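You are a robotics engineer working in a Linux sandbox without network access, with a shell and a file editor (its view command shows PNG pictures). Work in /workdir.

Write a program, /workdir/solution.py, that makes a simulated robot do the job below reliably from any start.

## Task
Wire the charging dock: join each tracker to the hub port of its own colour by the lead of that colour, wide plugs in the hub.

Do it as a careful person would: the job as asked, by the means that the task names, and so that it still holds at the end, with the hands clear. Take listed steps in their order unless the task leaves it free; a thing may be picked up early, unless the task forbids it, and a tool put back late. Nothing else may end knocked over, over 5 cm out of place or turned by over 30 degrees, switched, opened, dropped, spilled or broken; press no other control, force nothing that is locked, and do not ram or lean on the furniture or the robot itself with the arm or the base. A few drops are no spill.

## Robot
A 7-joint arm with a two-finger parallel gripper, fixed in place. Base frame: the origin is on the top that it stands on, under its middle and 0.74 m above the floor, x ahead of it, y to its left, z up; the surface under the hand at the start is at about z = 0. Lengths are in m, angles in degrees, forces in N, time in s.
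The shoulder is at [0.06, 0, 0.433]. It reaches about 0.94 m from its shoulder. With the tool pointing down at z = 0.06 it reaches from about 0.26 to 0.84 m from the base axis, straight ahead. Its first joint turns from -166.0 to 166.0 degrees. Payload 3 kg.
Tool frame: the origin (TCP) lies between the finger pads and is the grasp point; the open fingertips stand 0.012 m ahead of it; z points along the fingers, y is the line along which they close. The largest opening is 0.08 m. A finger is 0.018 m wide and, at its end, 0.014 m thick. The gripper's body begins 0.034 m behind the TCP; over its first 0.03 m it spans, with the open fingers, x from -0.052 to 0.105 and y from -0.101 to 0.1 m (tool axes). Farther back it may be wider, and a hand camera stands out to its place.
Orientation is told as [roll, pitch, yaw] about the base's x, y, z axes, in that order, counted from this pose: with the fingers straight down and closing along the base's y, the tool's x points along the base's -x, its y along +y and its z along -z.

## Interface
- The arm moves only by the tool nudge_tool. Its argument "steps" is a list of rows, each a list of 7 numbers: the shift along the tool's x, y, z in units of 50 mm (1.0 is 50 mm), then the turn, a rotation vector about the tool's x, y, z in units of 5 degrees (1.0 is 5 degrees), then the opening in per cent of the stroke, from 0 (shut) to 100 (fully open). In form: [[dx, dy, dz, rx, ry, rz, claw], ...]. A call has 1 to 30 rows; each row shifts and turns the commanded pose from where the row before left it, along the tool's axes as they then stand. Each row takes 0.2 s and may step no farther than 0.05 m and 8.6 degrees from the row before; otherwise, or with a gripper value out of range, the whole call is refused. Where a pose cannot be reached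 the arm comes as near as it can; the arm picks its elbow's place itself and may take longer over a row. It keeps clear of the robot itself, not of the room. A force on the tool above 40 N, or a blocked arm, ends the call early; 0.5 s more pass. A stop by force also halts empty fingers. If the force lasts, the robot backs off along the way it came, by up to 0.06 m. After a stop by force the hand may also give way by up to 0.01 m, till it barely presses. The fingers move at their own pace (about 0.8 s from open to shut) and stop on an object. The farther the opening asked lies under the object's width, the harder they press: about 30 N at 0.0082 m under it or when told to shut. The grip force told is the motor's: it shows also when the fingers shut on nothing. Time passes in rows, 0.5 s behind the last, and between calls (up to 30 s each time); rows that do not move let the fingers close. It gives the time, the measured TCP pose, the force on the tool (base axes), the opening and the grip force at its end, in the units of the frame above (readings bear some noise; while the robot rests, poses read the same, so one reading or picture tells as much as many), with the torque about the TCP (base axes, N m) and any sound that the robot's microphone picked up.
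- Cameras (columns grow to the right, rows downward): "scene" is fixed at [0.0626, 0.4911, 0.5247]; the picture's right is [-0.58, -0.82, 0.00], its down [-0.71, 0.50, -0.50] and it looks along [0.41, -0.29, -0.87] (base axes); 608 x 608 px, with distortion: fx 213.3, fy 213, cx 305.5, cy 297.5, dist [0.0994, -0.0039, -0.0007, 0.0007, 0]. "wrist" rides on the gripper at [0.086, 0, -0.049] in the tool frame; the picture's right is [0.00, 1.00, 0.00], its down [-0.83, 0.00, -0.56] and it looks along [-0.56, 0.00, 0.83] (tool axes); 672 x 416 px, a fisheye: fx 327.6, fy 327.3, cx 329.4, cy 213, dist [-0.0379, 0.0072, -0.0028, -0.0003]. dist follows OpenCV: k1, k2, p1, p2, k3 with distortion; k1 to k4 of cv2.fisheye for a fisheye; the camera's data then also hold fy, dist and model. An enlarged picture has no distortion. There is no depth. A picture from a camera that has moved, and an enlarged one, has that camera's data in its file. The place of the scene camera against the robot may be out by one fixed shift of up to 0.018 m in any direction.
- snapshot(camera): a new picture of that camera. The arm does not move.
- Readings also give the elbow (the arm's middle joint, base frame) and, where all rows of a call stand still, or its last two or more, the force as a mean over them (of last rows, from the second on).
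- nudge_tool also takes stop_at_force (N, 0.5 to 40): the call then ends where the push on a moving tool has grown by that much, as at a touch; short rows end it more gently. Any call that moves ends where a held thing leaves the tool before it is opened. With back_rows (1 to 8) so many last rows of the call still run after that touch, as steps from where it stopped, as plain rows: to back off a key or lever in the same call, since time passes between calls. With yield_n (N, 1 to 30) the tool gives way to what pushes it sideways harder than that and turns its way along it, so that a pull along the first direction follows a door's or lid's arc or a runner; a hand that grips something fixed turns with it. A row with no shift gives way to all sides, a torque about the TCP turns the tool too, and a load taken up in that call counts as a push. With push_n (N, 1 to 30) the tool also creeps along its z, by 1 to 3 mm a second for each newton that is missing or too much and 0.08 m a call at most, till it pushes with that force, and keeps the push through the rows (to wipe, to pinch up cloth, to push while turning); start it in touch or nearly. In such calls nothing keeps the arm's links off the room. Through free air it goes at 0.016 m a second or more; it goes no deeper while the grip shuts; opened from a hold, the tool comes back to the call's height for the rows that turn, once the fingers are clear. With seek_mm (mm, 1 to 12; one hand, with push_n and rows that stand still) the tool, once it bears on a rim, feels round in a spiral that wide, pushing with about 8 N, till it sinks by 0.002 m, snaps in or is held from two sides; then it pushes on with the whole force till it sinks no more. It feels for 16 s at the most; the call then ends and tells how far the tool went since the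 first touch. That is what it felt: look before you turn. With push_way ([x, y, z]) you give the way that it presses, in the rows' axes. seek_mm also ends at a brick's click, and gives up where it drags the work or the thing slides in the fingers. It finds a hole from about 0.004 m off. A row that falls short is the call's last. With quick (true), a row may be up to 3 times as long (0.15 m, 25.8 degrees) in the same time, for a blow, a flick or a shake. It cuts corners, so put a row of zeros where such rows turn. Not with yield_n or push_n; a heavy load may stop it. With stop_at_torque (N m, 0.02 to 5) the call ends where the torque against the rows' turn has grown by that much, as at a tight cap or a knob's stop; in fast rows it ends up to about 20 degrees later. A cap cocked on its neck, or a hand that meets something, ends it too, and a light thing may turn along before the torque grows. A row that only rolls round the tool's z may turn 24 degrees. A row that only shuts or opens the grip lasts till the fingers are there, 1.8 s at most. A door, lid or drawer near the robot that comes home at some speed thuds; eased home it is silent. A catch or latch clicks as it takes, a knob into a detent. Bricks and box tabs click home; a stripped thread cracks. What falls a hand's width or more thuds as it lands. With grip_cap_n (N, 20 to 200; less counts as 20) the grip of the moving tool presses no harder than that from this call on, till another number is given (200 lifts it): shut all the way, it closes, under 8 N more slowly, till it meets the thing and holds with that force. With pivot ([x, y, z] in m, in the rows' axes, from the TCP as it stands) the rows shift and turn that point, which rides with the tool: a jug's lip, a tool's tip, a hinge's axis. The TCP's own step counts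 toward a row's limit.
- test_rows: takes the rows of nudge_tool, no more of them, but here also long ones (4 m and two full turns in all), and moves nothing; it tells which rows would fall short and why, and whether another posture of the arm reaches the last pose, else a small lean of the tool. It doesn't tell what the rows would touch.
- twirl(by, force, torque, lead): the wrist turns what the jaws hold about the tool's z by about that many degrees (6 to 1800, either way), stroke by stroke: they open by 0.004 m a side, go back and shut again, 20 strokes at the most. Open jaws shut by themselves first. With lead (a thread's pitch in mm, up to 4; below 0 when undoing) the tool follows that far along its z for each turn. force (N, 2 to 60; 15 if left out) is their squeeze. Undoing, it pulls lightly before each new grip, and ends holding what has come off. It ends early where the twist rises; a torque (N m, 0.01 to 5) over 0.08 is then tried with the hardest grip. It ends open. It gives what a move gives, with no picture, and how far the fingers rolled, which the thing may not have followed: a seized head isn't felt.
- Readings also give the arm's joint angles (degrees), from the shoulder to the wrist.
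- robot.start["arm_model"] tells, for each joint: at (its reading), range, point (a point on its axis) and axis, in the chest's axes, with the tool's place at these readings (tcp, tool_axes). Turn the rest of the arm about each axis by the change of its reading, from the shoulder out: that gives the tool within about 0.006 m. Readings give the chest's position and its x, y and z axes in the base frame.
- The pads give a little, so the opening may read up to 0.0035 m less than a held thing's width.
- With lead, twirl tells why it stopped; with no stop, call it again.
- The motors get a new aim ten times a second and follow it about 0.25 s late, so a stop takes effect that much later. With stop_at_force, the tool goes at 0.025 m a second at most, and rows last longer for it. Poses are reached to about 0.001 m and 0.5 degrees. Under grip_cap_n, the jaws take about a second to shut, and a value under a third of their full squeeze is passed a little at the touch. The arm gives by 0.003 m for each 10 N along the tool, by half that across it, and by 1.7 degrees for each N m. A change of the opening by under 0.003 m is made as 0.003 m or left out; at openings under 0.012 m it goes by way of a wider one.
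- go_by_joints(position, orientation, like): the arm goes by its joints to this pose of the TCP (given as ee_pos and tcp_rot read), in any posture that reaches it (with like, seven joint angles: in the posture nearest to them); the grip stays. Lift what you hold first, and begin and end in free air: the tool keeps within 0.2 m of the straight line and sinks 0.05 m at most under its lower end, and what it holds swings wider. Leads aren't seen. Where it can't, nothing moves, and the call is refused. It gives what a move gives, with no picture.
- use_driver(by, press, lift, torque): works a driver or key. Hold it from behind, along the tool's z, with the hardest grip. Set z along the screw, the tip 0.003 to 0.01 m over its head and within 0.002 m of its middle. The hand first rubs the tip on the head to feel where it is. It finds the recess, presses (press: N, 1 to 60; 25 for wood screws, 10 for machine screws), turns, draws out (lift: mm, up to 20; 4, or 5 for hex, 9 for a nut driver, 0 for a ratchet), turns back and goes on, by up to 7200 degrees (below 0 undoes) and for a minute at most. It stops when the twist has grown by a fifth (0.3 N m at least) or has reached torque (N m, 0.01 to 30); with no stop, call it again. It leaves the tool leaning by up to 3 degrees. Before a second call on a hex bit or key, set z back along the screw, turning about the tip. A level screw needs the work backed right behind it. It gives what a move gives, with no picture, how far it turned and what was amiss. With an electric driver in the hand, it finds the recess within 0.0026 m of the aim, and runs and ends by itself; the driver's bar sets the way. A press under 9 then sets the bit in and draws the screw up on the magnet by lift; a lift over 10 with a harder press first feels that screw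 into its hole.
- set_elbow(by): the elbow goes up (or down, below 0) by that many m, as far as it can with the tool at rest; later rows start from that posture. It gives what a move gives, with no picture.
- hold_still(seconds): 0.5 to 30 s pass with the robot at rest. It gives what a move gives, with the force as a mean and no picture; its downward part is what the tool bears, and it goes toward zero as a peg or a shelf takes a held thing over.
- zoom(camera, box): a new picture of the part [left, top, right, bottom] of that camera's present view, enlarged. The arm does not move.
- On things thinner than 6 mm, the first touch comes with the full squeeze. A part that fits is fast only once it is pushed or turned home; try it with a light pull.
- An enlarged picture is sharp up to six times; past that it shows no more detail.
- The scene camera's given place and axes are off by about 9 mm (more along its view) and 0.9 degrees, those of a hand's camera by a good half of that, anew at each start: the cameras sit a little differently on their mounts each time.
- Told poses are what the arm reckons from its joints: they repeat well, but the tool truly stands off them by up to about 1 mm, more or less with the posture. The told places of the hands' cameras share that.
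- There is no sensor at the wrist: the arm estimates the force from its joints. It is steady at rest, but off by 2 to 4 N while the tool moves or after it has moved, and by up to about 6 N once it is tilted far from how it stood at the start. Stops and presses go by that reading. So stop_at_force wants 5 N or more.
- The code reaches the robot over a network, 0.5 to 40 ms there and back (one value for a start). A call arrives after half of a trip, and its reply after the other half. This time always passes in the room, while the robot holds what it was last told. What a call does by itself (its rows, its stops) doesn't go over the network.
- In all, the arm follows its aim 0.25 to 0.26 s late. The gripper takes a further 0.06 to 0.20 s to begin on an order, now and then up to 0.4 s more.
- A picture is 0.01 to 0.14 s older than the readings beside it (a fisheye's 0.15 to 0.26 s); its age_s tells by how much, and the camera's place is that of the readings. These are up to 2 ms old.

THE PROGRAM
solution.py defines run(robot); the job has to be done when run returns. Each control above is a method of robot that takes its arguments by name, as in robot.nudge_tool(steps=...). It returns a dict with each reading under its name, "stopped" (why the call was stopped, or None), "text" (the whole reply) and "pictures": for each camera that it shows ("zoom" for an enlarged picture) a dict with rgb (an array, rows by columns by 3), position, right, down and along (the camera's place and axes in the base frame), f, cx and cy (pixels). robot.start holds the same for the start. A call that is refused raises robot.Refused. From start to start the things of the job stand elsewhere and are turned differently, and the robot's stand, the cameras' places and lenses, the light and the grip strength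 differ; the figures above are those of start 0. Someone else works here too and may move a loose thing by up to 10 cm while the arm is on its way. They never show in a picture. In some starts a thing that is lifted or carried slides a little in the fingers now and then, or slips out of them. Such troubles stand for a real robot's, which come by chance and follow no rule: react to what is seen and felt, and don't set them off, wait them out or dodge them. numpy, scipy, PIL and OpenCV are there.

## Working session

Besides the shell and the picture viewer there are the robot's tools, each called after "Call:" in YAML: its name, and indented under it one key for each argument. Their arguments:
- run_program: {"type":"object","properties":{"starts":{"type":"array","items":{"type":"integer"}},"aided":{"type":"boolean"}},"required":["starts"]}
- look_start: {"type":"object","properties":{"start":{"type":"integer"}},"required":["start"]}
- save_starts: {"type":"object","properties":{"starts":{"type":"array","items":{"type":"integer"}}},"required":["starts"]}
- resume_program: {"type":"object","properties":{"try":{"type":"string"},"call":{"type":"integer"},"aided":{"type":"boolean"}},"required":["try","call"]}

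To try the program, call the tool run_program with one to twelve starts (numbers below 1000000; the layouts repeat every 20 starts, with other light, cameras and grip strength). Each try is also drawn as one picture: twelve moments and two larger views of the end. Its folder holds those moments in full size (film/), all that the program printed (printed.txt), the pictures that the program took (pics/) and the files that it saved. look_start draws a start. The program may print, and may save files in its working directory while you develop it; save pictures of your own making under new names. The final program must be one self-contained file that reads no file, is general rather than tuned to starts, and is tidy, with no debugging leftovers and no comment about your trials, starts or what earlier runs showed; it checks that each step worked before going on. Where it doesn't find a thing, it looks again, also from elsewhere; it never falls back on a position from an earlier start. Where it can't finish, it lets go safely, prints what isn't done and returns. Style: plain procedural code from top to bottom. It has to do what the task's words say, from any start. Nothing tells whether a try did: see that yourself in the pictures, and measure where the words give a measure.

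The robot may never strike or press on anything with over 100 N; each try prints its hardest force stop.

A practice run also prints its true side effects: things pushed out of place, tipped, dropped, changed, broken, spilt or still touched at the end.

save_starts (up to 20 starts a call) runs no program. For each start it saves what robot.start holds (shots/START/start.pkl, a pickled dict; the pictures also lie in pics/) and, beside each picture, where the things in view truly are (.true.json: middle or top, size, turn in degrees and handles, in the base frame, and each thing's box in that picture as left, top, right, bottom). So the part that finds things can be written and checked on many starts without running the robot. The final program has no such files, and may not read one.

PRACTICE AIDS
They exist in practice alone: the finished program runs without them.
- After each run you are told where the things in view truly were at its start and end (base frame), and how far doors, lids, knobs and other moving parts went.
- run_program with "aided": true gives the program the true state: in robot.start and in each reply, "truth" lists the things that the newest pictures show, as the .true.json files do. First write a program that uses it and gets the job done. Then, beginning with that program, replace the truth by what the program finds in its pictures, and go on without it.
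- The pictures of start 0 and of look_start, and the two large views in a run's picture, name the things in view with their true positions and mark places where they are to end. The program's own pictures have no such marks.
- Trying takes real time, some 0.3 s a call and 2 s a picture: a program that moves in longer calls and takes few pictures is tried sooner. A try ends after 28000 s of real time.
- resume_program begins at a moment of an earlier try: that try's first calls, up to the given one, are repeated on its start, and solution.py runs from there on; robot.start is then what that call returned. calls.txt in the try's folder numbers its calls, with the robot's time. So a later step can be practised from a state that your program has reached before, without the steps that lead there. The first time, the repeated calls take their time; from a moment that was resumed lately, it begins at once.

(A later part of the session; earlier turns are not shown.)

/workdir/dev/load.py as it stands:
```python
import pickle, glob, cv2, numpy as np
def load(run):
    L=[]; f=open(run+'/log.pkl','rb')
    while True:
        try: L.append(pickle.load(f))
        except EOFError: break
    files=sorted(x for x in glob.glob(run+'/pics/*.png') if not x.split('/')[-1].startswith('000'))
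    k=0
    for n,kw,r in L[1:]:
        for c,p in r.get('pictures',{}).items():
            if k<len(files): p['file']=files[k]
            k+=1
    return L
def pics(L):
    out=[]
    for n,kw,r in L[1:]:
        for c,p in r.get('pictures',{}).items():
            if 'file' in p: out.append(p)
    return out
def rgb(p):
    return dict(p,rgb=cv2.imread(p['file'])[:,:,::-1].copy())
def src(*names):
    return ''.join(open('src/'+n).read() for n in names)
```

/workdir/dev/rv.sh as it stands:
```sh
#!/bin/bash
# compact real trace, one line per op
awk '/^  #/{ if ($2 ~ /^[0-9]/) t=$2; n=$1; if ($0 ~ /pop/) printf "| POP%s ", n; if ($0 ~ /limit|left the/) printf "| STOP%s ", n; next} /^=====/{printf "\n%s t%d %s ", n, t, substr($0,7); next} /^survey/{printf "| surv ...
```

```bash
cd /workdir; cat dev/phys.py | head -150; cat dev/rp.py; for r in runs/014*; do echo $r; dev/rv.sh $r; done
```

```text
"""My own rough cable model, for comparing handling orders."""
import sys,glob,time,pickle,os; sys.path.insert(0,'dev')
import numpy as np, mujoco, cv2
from scipy.spatial.transform import Rotation as Rot
cv2.setNumThreads(1)
PORTS={('green','wide'):-0.058,('red','wide'):-0.029,('yellow','wide'):0,('white','wide'):0.029,('blue','wide'):0.058,('green','narrow'):-0.262,('white','narrow'):-0.19,('blue','narrow'):-0.118,('red','narrow'):0.118,('yellow','narrow'):0.19}
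RGB={'red':(220,50,45),'yellow':(230,200,30),'green':(40,160,50),'blue':(40,100,220),'white':(235,235,235)}
CAX=np.array([[0.0,1.0,0.0],[-0.8274,0.0,-0.5616],[-0.5616,0.0,0.8274]]).T
TD=np.diag([-1.,1,-1]); W={'wide':.0079,'narrow':.0059}; TP={'wide':.0225,'narrow':.020}
PAR=dict(EI=2.8e-4,rho=0.016,plug=0.0075,mu=0.5,tau=0.08,rest=1.0,fl=0.0,N=17,L=0.34,dt=0.004)
def layouts():
    if os.path.exists('dev/layouts.pkl'): return pickle.load(open('dev/layouts.pkl','rb'))
    from lay import layout
    known={2:(.275,.271),4:(.375,.271),5:(.375,.271),6:(.325,.221),9:(.275,.221),14:(.375,.271),16:(.375,.271),17:(.375,.271)}
    out={}
    for n in range(20):
        d,hx,fy,_=layout(n); hx,fy=known.get(n,(hx,fy))
        out[n]=(hx,fy,{(c,k):(d[f'{k} {c} plug']['centre'][0]-hx,d[f'{k} {c} plug']['centre'][1]-fy,np.radians(d[f'{k} {c} plug']['yaw']+90)) for c,k in PORTS})
    pickle.dump(out,open('dev/layouts.pkl','wb')); return out
def plug_xml(c,k,s,P):
    w=W[k]; m=P['plug']
    return f'<geom name="{c}{k}" type="box" size=".013 {w} .0045" mass="{m}" class="l"/><geom type="box" pos="{s*(TP[k]+.013)/2} 0 0" size="{(TP[k]-.013)/2} {w-.002} .002" mass="{m/5}" class="t"/><geom type="capsule" fromto="{-s*.014} 0 0 {-s*.020} 0 0" size=".0027" mass="{m/10}" class="l"/>'
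def build(cols,hx,fy,P):
    N=P['N']; l=P['L']/N; k=P['EI']/l; x=''; eq=''
    for c in cols:
        s=f'<body name="{c}wide"><freejoint/>'+plug_xml(c,'wide',-1,P)
        J=f'<joint type="ball" stiffness="{k}" damping="{k*P["tau"]}" frictionloss="{P["fl"]}" armature="2e-7" %s/>'
        for i in range(N): s+=f'<body name="{c}{i}" pos="{.0225 if i==0 else l} 0 0">'+J%''+f'<geom type="capsule" fromto="0 0 0 {l} 0 0" size=".0018" mass="{P["rho"]*l}" class="l"/>'
        s+=f'<body name="{c}narrow" pos="{l+.0225} 0 0">'+J%'pos="-.0225 0 0"'+plug_xml(c,'narrow',1,P)+'</body>'*(N+2); x+=s
        for kk in W: eq+=f'<weld name="{c}{kk}" site1="s{c}{kk}" site2="p{c}{kk}" active="false" solref=".008 1" solimp=".9995 .9999 .001" torquescale="1"/>'
        x=x.replace(f'<geom name="{c}wide"',f'<site name="p{c}wide" euler="0 0 180"/><geom name="{c}wide"').replace(f'<geom name="{c}narrow"',f'<site name="p{c}narrow"/><geom name="{c}narrow"')
        x+=''.join(f'<site name="s{c}{kk}" pos="{PORTS[c,kk]} .0140 .034" euler="0 0 -90"/>' for kk in W)
    dock='<geom class="d" pos="0 -.0505 .028" size=".078 .05 .028"/><geom class="d" pos="-.036 -.03 .003" size=".265 .036 .003"/>'+''.join(f'<geom class="d" pos="{u} -.0325 .028" size=".032 .032 .027"/>' for (c,kk),u in PORTS.items() if kk=='narrow')
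    dock+=f'<geom class="d" pos="-.433 .172 .053" size=".045 .043 .053"/><geom class="d" pos="-.48 .1 .005" size=".135 .12 .005"/><geom class="d" pos="{.055-hx} {.12-fy} .08" size=".1 .1 .02"/>'
    fing=''.join(f'<body name="f{s}" gravcomp="1"><joint name="f{s}" type="slide" axis="0 {s} 0" range="0 .04" damping="60" armature="1"/><geom class="h" pos="0 {s*.007} .003" size=".009 .007 .009"/><geom class="h" pos="0 {s*.0115} -.020" size=".0095 .009 .014" friction=".4"/></body>' for s in (-1,1))
    return mujoco.MjModel.from_xml_string(f'''<mujoco><size memory="60M"/><option timestep="{P['dt']}" integrator="implicitfast" cone="elliptic" impratio="5" iterations="25" tolerance="1e-6" jacobian="sparse"/>
<default><geom solref=".004 1" solimp=".97 .995 .0005" friction="{P['mu']} .003 .0001"/><default class="l"><geom contype="1" conaffinity="15"/></default><default class="t"><geom contype="8" conaffinity="0"/></default>
<default class="d"><geom type="box" contype="2" conaffinity="0"/></default><default class="h"><geom type="box" contype="4" conaffinity="10" friction="1.0 .005 .0001" condim="4" mass=".03" priority="1" solimp=".995 .9995 .0005"/></default></default>
<worldbody><geom name="table" type="box" pos="-.21 -.1 -.05" size=".5 .35 .05" contype="3" conaffinity="8"/><geom type="plane" pos="0 0 -.74" size="3 3 1" contype="2" conaffinity="8"/>{dock}{x}
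<body name="hand" gravcomp="1">{''.join(f'<joint name="{n}" type="slide" axis="{a}" damping="250"/>' for n,a in zip("xyz",("1 0 0","0 1 0","0 0 1")))}{''.join(f'<joint name="{n}" axis="{a}" damping="1.8" armature=".01"/>' for n,a in zip("cba",("0 0 1","0 1 0","1 0 0")))}
<inertial pos="0 0 0" mass="1" diaginertia=".003 .003 .003"/><body name="tool" quat="0 0 1 0" gravcomp="1"><geom class="h" pos="0 0 -.064" size=".024 .1 .03" friction=".4"/><geom class="h" pos=".085 0 -.06" size=".02 .022 .018" friction=".4"/>{fing}</body></body></worldbody>
<equality>{eq}{''.join(f'<weld name="g{i}" body1="tool" body2="{cols[0]}wide" active="false" solref=".008 1" solimp=".998 .9995 .001" torquescale=".05"/>' for i in range(3))}<joint joint1="f1" joint2="f-1" solref=".004 1" solimp=".99 .999 .001"/></equality>
<actuator>{''.join(f'<position joint="{n}" kp="5000"/>' for n in "xyz")}{''.join(f'<position joint="{n}" kp="34"/>' for n in "cba")}<position joint="f1" kp="6000" forcerange="-12 12"/></actuator></mujoco>''')
class World:
    def __init__(s,n,seed=0,cols=None,**par):
        s.P=P=dict(PAR,**par); s.hx,s.fy,pl=layouts()[n%20]; s.cols=cols or list(RGB); s.rg=rg=np.random.default_rng(seed)
        s.m=m=build(s.cols,s.hx,s.fy,P); s.d=d=mujoco.MjData(m); N=P['N']; l=P['L']/N
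        for j,c in enumerate(rg.permutation(s.cols)):
            x,y,h=pl[c,'wide']; a=m.jnt_qposadr[m.body(c+'wide').jntadr[0]]
            if seed: x,y=x+rg.normal()*.004,max(y+rg.normal()*.004,.03)
            d.qpos[a:a+3]=x,y,.005+.0065*j; d.qpos[a+3:a+7]=np.cos((h+np.pi)/2),0,0,np.sin((h+np.pi)/2)
            ang=np.clip(((np.arange(N)+.5)*l-(P['L']-.094)/2)/.03,0,np.pi); dd=np.diff(np.r_[0,ang,np.pi])
            for i,t in enumerate(dd):
                d.qpos[a+7+4*i:a+11+4*i]=np.cos(t/2),0,0,np.sin(t/2); t*=P['rest']; m.qpos_spring[a+7+4*i:a+11+4*i]=np.cos(t/2),0,0,np.sin(t/2)
        s.q=m.joint('x').qposadr[0]; s.v=m.joint('x').dofadr[0]; s.eq={(c,k):m.equality(c+k).id for c in s.cols for k in W}; s.heard=''
        s.hg=set(np.where(m.geom_contype==4)[0]); s.ip=s.v; s.pull={k:0 for k in s.eq}; s.hold={k:rg.uniform(5,9) for k in s.eq}
        s.jump(np.array([0,.15,.2]),Rot.from_euler('ZYX',[90,30,0],degrees=True).as_matrix()@TD,.03); s.run(.6)
    def six(s,p,A):
        e=Rot.from_matrix(A@TD).as_euler('ZYX'); e[0]=(e[0]+np.radians(60))%(2*np.pi)-np.radians(60); return np.r_[p,e]
    def jump(s,p,A,w):
        s.d.ctrl[:6]=s.d.qpos[s.q:s.q+6]=s.six(p,A); s.d.ctrl[6]=s.d.qpos[s.q+6]=s.d.qpos[s.q+7]=w/2; s.d.qvel[s.v:]=0; mujoco.mj_forward(s.m,s.d)
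    def pose(s): q=s.d.qpos[s.q:s.q+6]; return q[:3].copy(),Rot.from_euler('ZYX',q[3:]).as_matrix()@TD
    def width(s): return max(0,s.d.qpos[s.q+6]+s.d.qpos[s.q+7])
    def force(s): return -s.d.qfrc_constraint[s.v:s.v+3]
    def touching(s): g=s.d.contact.geom; return bool(np.isin(g,list(s.hg)).any())
    def run(s,T,to=None,w=None,stop=None):
        d=s.d; n=max(1,int(round(T/.02))); c0=d.ctrl[:6].copy(); sub=int(round(.02/s.P['dt']))
        for i in range(n):
            if to is not None: d.ctrl[:6]=c0+(to-c0)*(i+1)/n
            if w is not None: d.ctrl[6]+=np.clip((w/2 if w>1e-4 else -.003)-d.ctrl[6],-.001,.001)
            mujoco.mj_step(s.m,d,sub)
            for k,e in s.eq.items():
                if d.eq_active[e] and k!=getattr(s,'fresh',None):
                    r=np.where((d.efc_type==0)&(d.efc_id==e))[0]; f=np.linalg.norm(d.efc_force[r[:3]])
                    s.pull[k]+=.4*(f-s.pull[k])
                    if s.pull[k]>s.hold[k]*(1 if s.width()<.017 or d.qpos[s.q+2]>.07 else 5) and (abs(d.efc_force[r[2]])<.8*f or d.qpos[s.q+2]>.06): d.eq_active[e]=0; s.heard+='pop'; s.pull[k]=0; print('   [pop]',k)
            if stop and stop(): return False
        return True
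    def pinch(s,on):
        m,d=s.m,s.d; E=[m.equality(f'g{i}').id for i in range(3)]
        for e in E: d.eq_active[e]=0
        if not on: return []
        F=[m.body(f'f{i}').id for i in (-1,1)]; B=m.geom_bodyid[d.contact.geom]; t=m.body('tool').id
        side=[{int(b[0]+b[1]-f) for b,c in zip(B,d.contact) if f in b and c.dist<0 and abs(c.frame[:3]@d.xmat[t].reshape(3,3)[:,1])>.8} for f in F]
        both=[b for b in side[0]&side[1] if b and b not in F]; both.sort(key=lambda b:-m.body_mass[b]); seen=set(); out=[]
        for b in both:
            if m.body_rootid[b] in seen or len(out)==3: continue
            seen.add(m.body_rootid[b]); e=E[len(out)]; out.append(m.body(b).name); m.eq_obj2id[e]=b; R0,R1=d.xmat[t].reshape(3,3),d.xmat[b].reshape(3,3)
            m.eq_data[e,:3]=0; m.eq_data[e,3:6]=(d.xpos[b]-d.xpos[t])@R0; m.eq_data[e,6:10]=Rot.from_matrix(R0.T@R1).as_quat(scalar_first=True); m.eq_data[e,10]=1 if m.body_mass[b]>.004 else .02; d.eq_active[e]=1
        return out
    def plug(s,c,k):
        t=s.d.site('p'+c+k); return t.xpos.copy(),t.xmat.reshape(3,3).copy()
    def brief(s,c,k):
        p,R=s.plug(c,k); return np.r_[p[:2]*1000,(np.degrees(np.arctan2(R[1,0],R[0,0]))+270)%360-180]
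    def cord(s,c):
        p,R=s.plug(c,'narrow'); return np.array([s.d.body(f'{c}{i}').xpos for i in range(s.P['N'])]+[p-R[:,0]*.0225])
    def paint(s,proj,eye,shape,f):
        im=np.full(shape+(3,),(185,190,205),np.uint8); B=lambda *a:np.array(np.meshgrid(*a)).reshape(3,-1).T
        def poly(Q,col,convex=True):
            p,z=proj(Q)
            if (z>.008).any(): cv2.fillConvexPoly(im,cv2.convexHull(np.clip(p[z>.008]*16,-4e5,4e5).astype(np.int32)),col,cv2.LINE_AA,4)
        poly(B(np.linspace(-.7,.29,34),np.linspace(-.3,.25,23),[0]),(150,150,147))
        poly(B([-.3,.23],[-.07,.006],[0,.006]),(60,60,65))
        poly(B([-.078,.078],[-.1,0],[.006,.056]),(105,108,118))
        for (c,k),u in PORTS.items():
            if k=='narrow': poly(B([u-.032,u+.032],[-.064,0],[.006,.055]),(70,70,76))
        for (c,k),u in PORTS.items(): poly(B([u-.011,u+.011],[-.022,-.002] if k=='wide' else [-.04,-.02],[.056]),RGB[c])
        it=[]
        for c in s.cols:
            C=s.cord(c); C=np.vstack([C[:1],np.c_[.75*C[:-1]+.25*C[1:],.25*C[:-1]+.75*C[1:]].reshape(-1,3),C[-1:]])
            for a,b in zip(C,C[1:]): it.append(((a[2]+b[2])/2+.0018,np.vstack([a+OCT,b+OCT]),RGB[c]))
            for k in W:
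                p,R=s.plug(c,k); w=W[k]
                it.append((p[2]+.002,B([.013,TP[k]],[-w+.002,w-.002],[-.0015,.0015])@R.T+p,(100,100,100)))
                it.append((p[2]+.0021,np.vstack([OCT*[0,1.85,1.85]-[.013,0,0],OCT*[0,1.3,1.3]-[.0225,0,0]])@R.T+p,RGB[c]))
                it.append((p[2]+.0035,B([-.013,.013],[-w,w],[-.0037,.0037])@R.T+p,RGB[c]))
        p,A=s.pose(); h=s.width()/2+.0002
        for sd in (-1,1): it.append((p[2]-.012,B([-.009,.009],[sd*h,sd*(h+.014)],[-.03,.012])@A.T+p,(40,40,42)))
        for _,Q,col in sorted(it,key=lambda t:t[0]): poly(Q,col)
        return im
    def top(s):
        return s.paint(lambda Q:(np.c_[(.30-Q[:,0])*900,(Q[:,1]+.035)*900],np.ones(len(Q))),None,(290,600),0)
OCT=np.array([[np.cos(a)*np.cos(b),np.sin(a)*np.cos(b),np.sin(b)] for a in np.arange(8)*np.pi/4 for b in (-.8,0,.8)]+[[0,0,1],[0,0,-1]])*.0018
"""Replay the grip planning on a real run's pictures: rp.py RUN call...  (call = the zoom before '=====')"""
import sys,re,glob; sys.path.insert(0,'dev')
from load import *
np.set_printoptions(suppress=True,linewidth=200,legacy='1.25')
exec(''.join(open(f).read() for f in sorted(glob.glob('src/[a-z]_*.py'))))
PORTS={('green','wide'):-0.058,('red','wide'):-0.029,('yellow','wide'):0,('white','wide'):0.029,('blue','wide'):0.058,('green','narrow'):-0.262,('white','narrow'):-0.19,('blue','narrow'):-0.118,('red','narrow'):0.118,('yellow','narrow'):0.19}
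in_reach=lambda *a:True
def setup(run):
    L=load(run); names={}; n=0
    for l in open(run+'/trace.txt'):
        m=re.match(r'\s+#(\d+)',l)
        if m: n=int(m[1])
        if l.startswith('=====') and 'proud' not in l: names[n]=tuple(l.split()[1:3])
        if l.startswith('calibration'): g=re.findall(r'\[(.*?)\]',l); mount=np.array(g[0].split(),float)/1000; o=np.array(g[1].split(),float)/1000
    return L,names,mount,np.r_[o[:2],0],spin(UP*o[3])
def view_at(S,n):
    L,names,mount,o,F=S; i=n
    while 'ee_pos' not in L[i][2]: i-=1
    arm=dict(origin=o,frame=F,mount=mount,popped=False,opening=.02); note(arm,L[i][2])
    v=make_view(rgb(list(L[n][2]['pictures'].values())[0]),mount)
    return arm,dict(v,centre=(v['centre']-o)@F,axes=F.T@v['axes'],tool=arm['pos'],tool_axes=arm['axes'])
def truth_at(S,n):
    T={}
    for f,kw,r in S[0][:n+1]:
        for t in r.get('truth',[]): T[t['name']]=t
    return {(k.split()[1],k.split()[0]):((np.array(t['centre'])-S[3])@S[4],np.radians(t['yaw']+90),t['tilt']) for k,t in T.items() if k.endswith('plug')}
def bench_at(S,n):
    T=truth_at(S,n); seated={k for k,t in T.items() if t[0][2]>.025 and t[0][1]<.022}
    return dict(ports=PORTS,seated=seated,proud=set(),tries=dict.fromkeys(PORTS,1),missed={k:[] for k in PORTS},map={c:np.zeros(MAP_SHAPE,np.float32) for c in COLOURS},
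        plugs=[dict(colour=k[0],kind=k[1],pose=np.r_[t[0][:2],LYING_Z,t[1],0],score=1,wideness=.3 if k[1]=='wide' else -.3,**{'on edge':False}) for k,t in T.items() if k not in seated])
if __name__=='__main__':
    ims=[]
    for a in sys.argv[1:]:
        if a.startswith('runs'): S=setup(a); continue
        n=int(a); arm,view=view_at(S,n); bench=bench_at(S,n); ev=bench_evidence(view); c,k=S[1][n]
        for cc in COLOURS:
            if missing(bench,cc): update_plugs(bench,view,ev,cc)
        plug=[p for p in bench['plugs'] if (p['colour'],p['kind'])==(c,k)][0]
        keep={}; _c=clutter_round
        def clutter_round(*a): keep['c']=_c(*a); keep['cord']=a[-1]; return keep['c']
        print(n,c,k,end=' '); g=plan_grip(arm,bench,plug,view,ev); clutter_round=_c; low,w,air=keep['c'][:3]
        im=view['rgb'][:,:,::-1].copy()
        def dots(P,col,r=1):
            for p in project(view,P): cv2.circle(im,tuple(np.clip(p,-999,9999).astype(int).tolist()),r,col,-1)
        for wt,col in ((LOOSE,(255,255,0)),(THICK,(0,128,255)),(TIED,(255,0,255))): dots(lying(low[w==wt]),col,2)
        dots(hanging(air),(0,0,0),1); dots(keep['cord'],(0,255,255),2)
        if g:
            for t,col in ((g['path'][0],(255,255,255)),(g['tip'],(0,0,255))):
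                for s in (-1,1):
                    Q=np.array([(x,s*(g['opening']/2+y),0) for x,y in ((-.009,0),(.009,0),(.009,.014),(-.009,.014))])@g['axes'].T+t
                    cv2.polylines(im,[project(view,Q).astype(np.int32)],True,col,2)
        cv2.putText(im,'#%d %s %s'%(n,c,k),(5,26),0,0.9,(0,0,255),2); ims.append(cv2.resize(im,(560,560),interpolation=cv2.INTER_AREA))
    c=min(3,len(ims))
    while len(ims)%c: ims.append(0*ims[0])
    cv2.imwrite('/tmp/m.png',np.vstack([np.hstack(ims[i:i+c]) for i in range(0,len(ims),c)]))
runs/014_start41
| calibration [2.19 -3.45 2.96 -4.04 -5.07 -8.51 7.66] [374.42 270.28 1.26 2.52] 0.25 [60, 56, 63, 180, 180] | rims [0.85 0.82 0.83 0.86 0.85 0.16] | calibration [1.72 -3.4 2.08 -3.66 -3.06 -6.85 12.66] [374.43 270.26 1.27 0.58] 0.27 [60, 50, 63, 204, 204, 22, 37] | discs [-0.19, -0.262, -0.118, 0.19, 0.118] [[-0.11, -0.15, -0.09, 0.04, 0.15], [-0.82, -0.16, 0.4, -0.44, -0.2], [-1.05, -1.18, -0.46, 0.4, -0.2], [0.05,
#22 t27 green narrow 0.97 [-72. 83.5] 15 -0.53 | grip body at 0 tilt 25 turn 10 open 22 run-in 21 price 1.39 | in hand narrow 0.88 [-1.1 -0.4 0. 3.2 0.] 0.88 [-1.1 -1.5 1.7 1.8 16.] | seek snap -1.0 [-0.0004, -0.0054, 0.0003] | seat green narrow 0.78 [-0.2 -1.8 0. -13.3 0.] 
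#37 t54 green wide 0.98 [-17.5 97.8] 54 0.37 | grip body at 0 tilt 25 open 22 run-in 21 price 0.66 | in hand wide 0.89 [-0.8 -0.5 -0. 2. 0.] 0.92 [-0.8 -0. -0.7 2.2 -19.5] | seek snap -1.1 [-0.0002, -0.0063, 0.0013] | seat green wide 0.89 [-0.3 -2.4 -0. 6. 0.] 
#52 t85 red narrow 0.97 [172.8 59.4] -7 -0.53 | grip body at 0 tilt 14 open 18 price 0.00 | in hand narrow 0.84 [-0.8 0.1 0. -10.2 0.] 0.79 [-0.9 -2.1 1.3 -11.4 -84.] | seek snap -1.6 [0.0, -0.0048, 0.0008] | seat red narrow 0.67 [-0.2 -1.4 0. 2.6 0.] 
#66 t104 red wide 0.97 [229.5 49.] 15 0.54 | grip collar at -23 tilt 7 open 12 run-in -2 price 1.04 | in hand wide 0.62 [0.3 2.7 -0. 99.2 0.] 0.76 [-0.1 -0.2 3.4 37.6 117.7] | STOP#75 | seek -16.9 [0.0011, -0.0297, -0.0056] | survey 
#86 t144 red wide 0.97 [-31.6 22.1] -36 0.5 | grip cord at -68 tilt 7 turn 3 open 18 out [35. 49.] price 5.36 | put down [10. 100.] -52 
#100 t164 red wide 0.97 [21.5 76.2] -53 0.5 | grip any at 10 tilt 7 roll 8 open 22 price 3.58 | put down [-20. 100.] -52 
#111 t180 red wide 0.98 [-19.5 97.8] -58 0.49 | grip collar at -23 tilt 7 open 12 run-in -2 price 2.35 | in hand wide 0.91 [-1.4 -0.3 0. -47.6 0.] 0.91 [-1.3 0.6 -1. -44.2 -3.5] | seek snap -2.0 [-0.0001, -0.0071, 0.0005] | seat red wide 0.77 [0. -1.7 0. 2. 0.] 
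#126 t203 blue wide 0.95 [-126.5 61.3] -26 0.37 | grip body at 0 tilt 25 open 22 run-in 11 price 1.65 | in hand wide 0.69 [-0.8 4.2 0. -10.4 0.] 0.91 [-1. 1. 2.3 -4.2 -158.2] | seek 3.3 [0.0005, -0.0029, 0.0003] | seat blue wide 0.9 [-0.2 2.3 0. 11.9 0.] | seat blue wide 0.9 [-0.4 2.4 0. 10.5 0.] 
#142 t235 blue wide proud | take failed 0.2 0.0 | seat blue wide 0.3 [-2.5 3.7 -0. 39.6 0.] | survey 
#157 t254 blue wide 0.59 [52.3 19.5] 7 0.1 | grip body at 0 tilt 25 open 22 price 0.69 | take failed 7.1 
#163 t263 blue narrow 0.97 [-164.7 112.9] -71 -0.53 | grip cord at -70 tilt 7 turn 11 open 12 out [57. 19.] price 4.12 | put down [-50. 120.] -17 
#175 t283 blue narrow 0.97 [-47.5 116.4] -21 -0.42 | grip body at 0 tilt 25 open 18 price 0.35 | in hand narrow 0.92 [-0.8 0.5 0. 1.2 0.] 0.84 [-0.8 -0.8 2. 2.8 66.6] | seek snap -2.3 [0.0004, -0.0058, 0.0012] | seat blue narrow 0.67 [-0.2 -1.9 0. -8.9 0.] 
#189 t305 blue wide 0.93 [51. 38.9] 15 0.37 | grip cord at -52 tilt 7 turn 9 open 12 step [-6. -10.] out [-16. 58.] price 9.53 | take failed 2.2 0.0 
#197 t318 white wide 0.88 [-217.4 53.7] -4 0.42 | grip body at 0 tilt 14 open 22 price 0.18 | in hand wide 1.0 [-1.3 -1. -0. -5.3 0.] 1.09 [-1.1 -0.9 -2.5 10.9 -285.1] | seek 2.4 [0.0, -0.003, 0.0033] | STOP#208 | seat white wide 0.97 [-0.9 3.9 0. 36.7 0.] | seat white wide 0.96 [-0.8 4.1 0. 34.4 0.] 
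#212 t344 white wide proud | take failed 0.1 0.0 | seat white wide 0.79 [-0.8 5.2 0. 38.8 0.] | seat white wide 0.8 [-0.8 5.1 0. 26.8 0.] 
#221 t355 white wide proud | take failed 0.1 0.0 | seat white wide 0.79 [-0.7 5.3 -0. 31.7 0.] | seat white wide 0.8 [-0.8 5.2 0. 33.6 0.] 
#230 t366 white wide proud | take failed -0.1 0.0 | seat white wide 0.79 [-0.5 5.5 -0. 32.7 0.] | seat white wide 0.8 [-0.4 5.4 -0. 33.4 0.] 
#239 t376 white wide proud | take failed 0.0 0.0 | seat white wide 0.81 [-0.5 5.7 -0. 33.4 0.] | survey 
#256 t397 white narrow 0.96 [-143. 76.] -36 -0.33 | grip body at 0 tilt 14 open 18 price 0.06 | in hand narrow 0.88 [-0.6 2.2 -0. 2.1 0.] 1.08 [-0.6 2.2 -1.3 -3.8 -185.1] | seek snap -0.2 [0.0003, -0.007, -0.0017] | seat white narrow 0.97 [0.5 -1.5 0. -6.9 0.] 
#270 t421 yellow wide 0.95 [110.9 87.3] 7 0.38 | grip collar at -23 tilt 7 open 12 run-in -2 out [-2. 16.] price 3.06 | STOP#275 | take failed 0.5 0.0 | Not done: these plugs are not in their ports: wide yellow, wide white, wide blue, narrow yellow 

runs/014_start43
| calibration [-2.06 -2.87 -0.92 -0.72 13.46 4.7 5.43] [324.69 220.64 -0.19 -12.31] 0.33 [60, 60, 69, 180, 180] | rims [0.88 0.87 0.85 0.8 0.76 0.17] | calibration [-0.97 -2.98 -0.32 -1.16 9.6 -0.21 1.82] [324.59 220.61 -0.15 -4.17] 0.46 [60, 60, 69, 201, 208, 36, 31] | discs [0.19, 0.118, -0.262, -0.19, -0.118] [[0.06, 0.4, -0.09, -1.15, -0.2], [0.4, 0.12, -0.83, -1.06, -0.2], [-0.84, -0.18, 0.4, -0.41, -0.2], [-0.0
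#24 t28 green narrow 0.98 [-81.9 43.7] 2 -0.4 | grip body at 0 tilt 25 open 18 run-in 21 price 0.85 | in hand narrow 0.9 [0. -1. -0. 1.5 0.] 0.92 [-0. -0.3 -1.2 -0.7 -41.4] | seek snap -2.2 [0.0006, -0.0054, 0.0007] | seat green narrow 0.82 [0.5 -1.7 -0. -8.2 0.] 
#39 t53 green wide 0.98 [-43.3 47.4] 51 0.27 | grip body at 0 tilt 14 roll -8 open 22 price 0.24 | in hand wide 0.8 [0.2 0. -0. 13.9 0.] 0.82 [0.1 2.1 -2.3 11.1 -44.5] | seek 4.4 [0.0015, -0.0022, 0.0017] | STOP#50 | seat green wide 0.93 [0.4 2.5 0. -11.3 0.] | seat green wide 0.95 [-0.1 3.2 0. -11. 0.] 
#54 t80 green wide proud | seat green wide 0.91 [0.1 -0.8 0. 16.6 0.] 
#64 t93 yellow narrow 0.91 [33.4 20.2] 4 -0.33 | grip body at -5 tilt 14 open 18 out [-2. 24.] price 0.96 | in hand narrow 0.88 [0.1 0.2 0. 3.1 0.] 0.87 [0.1 -1.6 1.8 1.2 10.1] | seek snap -0.7 [0.0005, -0.006, 0.0019] | seat yellow narrow 0.62 [-0.5 0.8 0. 8.7 0.] 
#79 t116 yellow wide 0.97 [100.2 32.2] -30 0.3 | grip body at 0 tilt 14 roll 4 open 22 price 0.12 | in hand wide 0.8 [0. 0.9 0. -0.1 0.] 0.81 [0. 1.7 -1. -2.1 -16.] | seek snap -0.2 [-0.0006, -0.0069, 0.0009] | seat yellow wide 0.73 [0. -1.3 0. 4.5 0.] 
#93 t141 blue wide 0.98 [-135.7 84.6] -18 0.34 | grip body at 1 tilt 35 turn 19 open 31 run-in 31 out [9. 27.] price 3.42 | POP#100 | in hand wide 0.94 [0.4 -4.2 0. 15.7 0.] 0.94 [0.4 -4. -0.6 17.1 -26.4] | seek snap -1.2 [0.0007, -0.0083, 0.0009] | seat blue wide 0.8 [-0.4 -1.2 0. 7.4 0.] | seat yellow narrow 0.66 [-0.9 1.4 0. 35.4 0.] | seat blue wide 0.83 [-0.3 -0.7 0. -21.5 0.] | seat green wide 0.92 [1.1 -0.1 0.
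#123 t184 blue narrow 0.98 [-184.1 96.8] -69 -0.53 | grip collar at -23 tilt 7 open 12 run-in -2 price 0.50 | in hand narrow 0.88 [0.2 0.9 -0. 18.7 0.] 0.88 [0.2 1. -0.2 16.4 0.3] | seek snap -1.7 [0.0, -0.0061, 0.0005] | seat blue narrow 0.72 [0.1 -1.3 0. -13.1 0.] 
#138 t207 green narrow 0.97 [-29.4 20.1] 51 -0.53 | grip cord at -74 tilt 7 turn -45 open 12 step [22. 28.] out [-47. 37.] price 5.50 | take failed 1.4 0.0 
#146 t220 green narrow 0.96 [-27.3 11.9] 66 -0.49 | grip cord at -86 tilt 20 turn -67 open 18 step [9. -22.] out [-55. 24.] price 8.14 | POP#151 | put down [-155. 120.] -17 | seat blue narrow 0.0 [0.3 -5.7 0. 5. 0.] | seat blue wide 0.84 [-1.4 -0.6 0. 29.8 0.] | seat green wide 0.93 [1.1 -0.1 0. -81.8 0.] | seat yellow wide 0.73 [-0.1 -0.2 -0. -23.8 0.] | seat yellow narrow 0.67 [-0.9 1.3 0. 43.1 0.] | seat blue narr
#164 t249 blue narrow 0.98 [-208.5 62.6] -57 -0.39 | grip body at 0 tilt 25 turn 10 roll 4 open 22 price 1.25 | in hand narrow 0.92 [-0.3 -0.3 0. -0.2 0.] 0.93 [-0.2 -0.7 0.8 -0.8 -3.7] | seek snap -2.1 [0.0008, -0.0065, 0.0013] | seat blue narrow 0.7 [-0.1 -1.6 0. -14.7 0.] | survey 
#184 t280 green narrow 0.98 [-169.6 135.1] -34 -0.41 | grip body at 0 tilt 14 open 18 out [9. 13.] price 1.52 | in hand narrow 0.83 [-0.2 0.4 -0. -1.8 0.] 0.82 [-0.2 -0.3 0.7 -4. 6.7] | seek snap -1.9 [0.0002, -0.0049, 0.0006] | seat green narrow 0.83 [-0. -2. 0. -6.9 0.] 
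#199 t302 white wide 0.84 [-246.8 97.1] 16 0.29 | grip collar at -23 tilt 7 open 12 run-in -2 out [-3. 12.] price 0.50 | in hand wide 1.05 [0.8 0.8 -0. 32.3 0.] 1.0 [0.8 1.5 -0.9 34.7 15.9] | in hand narrow 0.81 [-0.5 0.8 -0. -16.4 0.] 0.86 [-0.3 -1.7 2.8 -18.2 77.5] | seek snap -0.4 [0.0005, -0.0084, 0.0011] | seat white wide 0.97 [0.1 -0.7 0. -5. 0.] | survey 
#223 t337 white narrow 0.94 [-123.7 107.4] -49 -0.36 | grip cord at -100 tilt 7 turn -9 open 12 out [45. 39.] price 5.10 | put down [-35. 100.] 0 
#237 t362 white narrow 0.97 [-105.7 159.] -82 -0.47 | grip body at 0 tilt 25 open 18 price 0.35 | in hand narrow 1.07 [-0.4 2.1 -0. -12.1 0.] 1.04 [-0.4 2.9 -1.8 -15.6 -128.5] | seek snap -0.3 [0.0006, -0.0049, 0.0011] | seat white narrow 0.98 [1.4 -1.3 0. -66.3 0.] 
#251 t386 red wide 0.98 [200.8 66.7] -29 0.47 | grip collar at -23 tilt 7 open 12 run-in -2 out [6. 10.] price 0.92 | in hand wide 0.76 [0.5 2. -0. 34.3 0.] 0.92 [0.5 2.8 -1.5 38.9 27.3] | in hand narrow 0.36 [0.7 2. -0. 38.5 0.] 0.65 [-0.4 -0.6 2.5 1.9 98.9] | STOP#261 | seek 2.4 [-0.0005, -0.0079, 0.0005] | seat red wide 0.82 [-0.2 -0.7 0. 4.4 0.] 
#268 t410 red narrow 0.64 [133.2 87.5] 53 True -0.52 | grip cord at -76 tilt 7 turn 2 open 12 out [-48. 36.] price 4.22 | put down [175. 120.] 52 | Not done: these plugs are not in their ports: narrow red 

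runs/014_start46
| calibration [-3.74 1. 2.37 0.87 9.31 8.13 -1.08] [324.03 220.3 -0.04 -3.24] 0.33 [53, 51, 64, 180, 178] | rims [0.85 0.84 0.81 0.81 0.77 0.2] | calibration [-3.21 0.88 1.99 0.38 7.22 5.94 1.15] [324.03 220.29 -0.06 0.53] 0.34 [53, 45, 64, 204, 202, 28, 40] | discs [0.19, 0.118, -0.262, -0.19, -0.118] [[0.07, 0.4, -0.1, -1.15, -0.2], [0.4, 0.12, -0.83, -1.06, -0.2], [-0.83, -0.17, 0.4, -0.42, -0.2], [0.0, -0.01, -0.
#24 t27 yellow narrow 0.88 [44.8 26.9] 25 -0.37 | grip body at 0 tilt 14 turn -19 open 27 out [-5. 11.] price 3.37 | in hand narrow 0.84 [-0.1 -0.3 0. -9.5 0.] 0.8 [-0. -3.2 2.3 -11.6 -49.7] | seek snap -1.2 [0.0008, -0.0061, 0.0007] | seat yellow narrow 0.58 [-0.1 -0.1 0. -10.9 0.] 
#39 t49 yellow wide 0.95 [117.7 40.3] -34 0.34 | grip body at 0 tilt 14 roll 4 open 22 price 0.12 | STOP#44 | survey 
#54 t70 yellow wide 0.93 [129.8 28.7] -24 0.34 | grip body at 0 tilt 14 turn 10 roll 4 open 26 price 0.24 | in hand wide 0.88 [-0.6 -0.6 0. 3.3 0.] 0.88 [-0.6 -0.4 0. 4.3 -40.6] | seek 2.7 [-0.0002, -0.0042, 0.0035] | STOP#65 | seat yellow wide 0.61 [0.3 2.8 0. 15.6 0.] | seat yellow wide 0.62 [-0.2 2.6 0. 10. 0.] 
#69 t103 yellow wide proud | seat yellow wide 0.57 [-0.7 -0. 0. -14.6 0.] 
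#79 t116 blue wide 0.98 [-111.1 54.9] -9 0.45 | grip body at 0 tilt 25 turn 10 open 26 run-in 30 out [5. 28.] price 2.85 | in hand wide 0.93 [-0.3 -1.2 0. 11.9 0.] 0.95 [-0.3 -1.1 -0.2 10.2 -36.] | seek 2.4 [0.0013, -0.0038, -0.0013] | STOP#92 | seat blue wide 0.71 [-0.2 -1.1 0. 5.5 0.] 
#96 t146 blue narrow 0.96 [-156.6 63.5] -56 -0.4 | grip body at 0 tilt 14 roll 8 open 18 price 0.24 | in hand narrow 0.8 [-0.8 -0.4 -0. -7.5 0.] 0.75 [-0.8 -0. -0.8 -12.5 -130.9] | seek 1.4 [0.0003, -0.0031, 0.0021] | seat blue narrow 0.62 [1.8 2.1 0. -122.3 0.] | seat blue narrow 0.72 [1.4 2.1 0. -100.3 0.] 
#111 t177 blue narrow proud | take failed -0.6 0.0 | seat blue narrow 0.79 [1.5 3.7 -0. -67.7 0.] | seat blue narrow 0.79 [1.1 3.6 0. -63.7 0.] 
#120 t187 blue narrow proud | take failed 0.1 0.0 | seat blue narrow 0.81 [1.3 4.1 0. -37.4 0.] | seat blue narrow 0.81 [0.9 3.8 -0. -42.2 0.] 
#129 t197 blue narrow proud | take failed 0.2 0.0 | seat blue narrow 0.8 [1.5 4.6 0. -44.1 0.] | seat blue narrow 0.81 [0.8 4. 0. -41.7 0.] 
#138 t208 blue narrow proud | take failed -0.4 0.0 | seat blue narrow 0.82 [1.1 3.9 0. -49.4 0.] 
#147 t219 white wide 0.81 [-266.7 81.8] 31 0.28 | grip collar at -23 tilt 7 open 12 run-in -2 price 0.62 | in hand wide 1.02 [0.2 -1. -0. 39.3 0.] 1.03 [0.2 -0.8 -0.2 35.6 -19.4] | in hand narrow 0.87 [-1.4 -0.7 -0. -53.8 0.] 0.9 [-0.9 -3.9 4.1 -34.9 79.6] | seek 2.8 [0.0005, -0.004, -0.0004] | STOP#157 | seat white wide 0.96 [0.1 -0.7 0. -10.5 0.] | survey 
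#171 t270 white narrow 0.87 [-116.6 102.3] -48 -0.38 | grip body at 0 tilt 25 turn 10 open 22 run-in 21 price 0.81 | in hand narrow 1.04 [-1.1 -0.6 -0. -9.2 0.] 1.04 [-1.1 0.2 -1.9 -8.4 -130.2] | seek snap -0.7 [-0.0009, -0.0056, 0.0005] | seat white narrow 0.96 [0.6 -1.3 0. 26.8 0.] 
#186 t297 green narrow 0.98 [-41.9 55.4] -47 -0.53 | grip cord at -82 tilt 7 open 12 step [-16. 18.] out [44. 41.] price 6.82 | take failed -0.0 0.0026 
#197 t315 green narrow 0.98 [-22.7 77.5] -37 -0.57 | grip cord at -81 tilt 7 turn -12 open 12 out [36. 48.] price 5.82 | put down [-185. 120.] -34 
#211 t336 green narrow 0.98 [-157.2 139.9] -58 -0.56 | grip body at 0 tilt 25 open 18 price 0.64 | in hand narrow 0.91 [-0.4 -0.1 -0. 1.5 0.] 0.94 [-0.4 -0.3 0.1 -2. -39.7] | seek snap -1.6 [0.0002, -0.0059, 0.0012] | seat green narrow 0.72 [0.4 -1.7 0. -36.1 0.] | survey 
#233 t366 red wide 0.96 [241. 60.3] 33 0.53 | grip collar at -23 tilt 7 open 12 run-in -1 price 0.74 | in hand wide 0.92 [0.3 -1.5 -0. 45.5 0.] 0.92 [0.3 -0.6 -1.2 46.4 -7.7] | in hand narrow 0.65 [-1. -1.5 -0. -18. 0.] 0.69 [-0.7 -3.8 3. -1.2 80.6] | seek snap -1.0 [0.0002, -0.0073, -0.0009] | seat red wide 0.72 [0.4 -1.1 0. 5.5 0.] | survey 
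#254 t396 red narrow 0.94 [166.5 19.5] 41 -0.34 | grip cord at -46 tilt 7 turn -31 open 18 step [-18. -16.] out [-39. 45.] price 5.24 | POP#259 | put down [175. 120.] 52 | seat yellow narrow 0.0 [0.6 -0.7 0. -44.7 0.] | seat blue narrow 0.03 [0.1 -8.2 0. -23.6 0.] | seat blue wide 0.9 [1.1 0.8 0. -81. 0.] | seat red wide 0.7 [0.1 -0.3 0. -3.9 0.] | seat white wide 0.73 [1.1 -0.6 0. 66.7 0.] | seat yellow wide 0.6 [1.
```

```bash
cd /workdir; cat dev/mont.py dev/load.py; ls runs/014_start43 runs/014_start43/pics | head -30; sed -n '/#93 /,/#104 /p' runs/014_start43/trace.txt | cut -c1-200; python3 dev/rp.py runs/014_start43 93 138 146 runs/014_start46 79 186 254
```

```text
import sys; sys.path.insert(0,'dev')
from load import *
run=sys.argv[1]; L=load(run)
ims=[]
for a in sys.argv[2:]:
    n=int(a)
    while not any('file' in p for p in L[n][2].get('pictures',{}).values()) or L[n][0] not in('zoom','snapshot'): n+=1
    p=list(L[n][2]['pictures'].values())[0]
    im=cv2.imread(p['file']); s=600/im.shape[0]; im=cv2.resize(im,(600,600),interpolation=cv2.INTER_AREA)
    cv2.putText(im,'#%d'%n,(5,22),0,0.8,(0,0,255),2); ims.append(im)
c=min(3,len(ims))
while len(ims)%c: ims.append(0*ims[0])
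cv2.imwrite('/tmp/m.png',np.vstack([np.hstack(ims[i:i+c]) for i in range(0,len(ims),c)]))
import pickle, glob, cv2, numpy as np
def load(run):
    L=[]; f=open(run+'/log.pkl','rb')
    while True:
        try: L.append(pickle.load(f))
        except EOFError: break
    files=sorted(x for x in glob.glob(run+'/pics/*.png') if not x.split('/')[-1].startswith('000'))
    k=0
    for n,kw,r in L[1:]:
        for c,p in r.get('pictures',{}).items():
            if k<len(files): p['file']=files[k]
            k+=1
    return L
def pics(L):
    out=[]
    for n,kw,r in L[1:]:
        for c,p in r.get('pictures',{}).items():
            if 'file' in p: out.append(p)
    return out
def rgb(p):
    return dict(p,rgb=cv2.imread(p['file'])[:,:,::-1].copy())
def src(*names):
    return ''.join(open('src/'+n).read() for n in names)
runs/014_start43:
calls.txt
film
film.png
log.pkl
pics
printed.txt
solution.py
trace.txt

runs/014_start43/pics:
000_scene.json
000_scene.png
000_wrist.json
000_wrist.png
002_wrist.json
002_wrist.png
004_zoom.json
004_zoom.png
007_zoom.json
007_zoom.png
009_zoom.json
009_zoom.png
011_zoom.json
011_zoom.png
014_zoom.json
014_zoom.png
016_zoom.json
016_zoom.png
019_zoom.json
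  #93 zoom {'camera': 'wrist', 'box': [170, 10, 490, 330]}
===== blue wide 0.98 [-135.7   84.6] -18 False 0.34
  #94 test_rows every row is in reach
grip body at 1 tilt 35 turn 19 roll 0 open 31 run-in 31 step [0. 0.] out [ 9. 27.] price 3.42 refused 0
  #95 145.1 [0.1785, 0.282, 0.0563] [0.1, 35.0, 91.8] F [-0.8, -2.3, 1.7] w 0.031 0.0 [46, 36, 20, 142, -38, 45, 11]  
  #96 147.5 [0.1788, 0.2814, 0.0162] [0.2, 35.0, 91.8] F [-1.1, -1.6, 0.6] w 0.031 0.1 [49, 43, 16, 138, -42, 42, 14]  
  #97 149.4 [0.1881, 0.3116, 0.0161] [0.1, 35.0, 91.8] F [-0.3, -2.3, 0.4] w 0.031 0.1 [49, 44, 18, 133, -39, 45, 12]  
  #98 150.5 [0.1881, 0.3116, 0.0161] [0.1, 35.0, 91.8] F [-0.5, -2.3, 0.4] w 0.015 37.2 [49, 44, 18, 133, -39, 45, 12]  
  #99 151.8 [0.197, 0.3381, 0.0181] [0.1, 35.0, 91.8] F [-1.5, -2.4, 0.2] w 0.015 37.2 [49, 46, 18, 128, -38, 48, 10]  
  #100 154.7 [0.3829, 0.2799, 0.0901] [-0.2, 35.0, 89.6] F [-0.8, -2.6, -0.2] w 0.015 36.7 [34, 35, 13, 127, -39, 54, -10] pop 
  #101 zoom {'camera': 'wrist', 'box': [230, 190, 430, 390]}
in hand wide 0.94 [ 0.4 -4.2  0.  15.7  0. ] 0.94 [  0.4  -4.   -0.6  17.1 -26.4]
  #102 156.7 [0.383, 0.2545, 0.0461] [-0.2, 35.0, 88.8] F [-1.1, -0.4, 1.3] w 0.015 37.1 [34, 41, 10, 127, -43, 49, -7]  
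  #103 160.6 [0.383, 0.2434, 0.0469] [-0.6, 32.2, 89.4] F [-0.4, 1.0, 0.5] w 0.015 37.0 [33, 39, 9, 130, -45, 44, -7] snap stopped in row 3: it sank and bears again, or is held from two sides; the com
seek snap -1.2 [0.0007, -0.0083, 0.0009]
  #104 161.8 [0.383, 0.2434, 0.0469] [-0.6, 32.2, 89.4] F [-0.4, 0.0, 0.8] w 0.019 0.0 [33, 39, 9, 130, -45, 44, -7]  
93 blue wide grip body at 1 tilt 35 turn 19 roll 0 open 31 run-in 31 step [0. 0.] out [ 9. 27.] price 3.42 refused 0
138 green narrow grip cord at -74 tilt 7 turn -45 roll 0 open 12 run-in 0 step [22. 28.] out [-47.  37.] price 5.50 refused 0
146 green narrow grip cord at -86 tilt 7 turn -67 roll 0 open 18 run-in 0 step [  9. -22.] out [-55.  25.] price 6.80 refused 0
79 blue wide grip body at 0 tilt 25 turn 10 roll 0 open 26 run-in 31 step [0. 0.] out [ 5. 28.] price 2.85 refused 0
186 green narrow grip cord at -82 tilt 7 turn 0 roll 0 open 12 run-in 0 step [18. 16.] out [44. 41.] price 6.22 refused 0
254 red narrow grip cord at -46 tilt 7 turn -31 roll 0 open 18 run-in 0 step [-18. -16.] out [-39.  46.] price 5.24 refused 0
```

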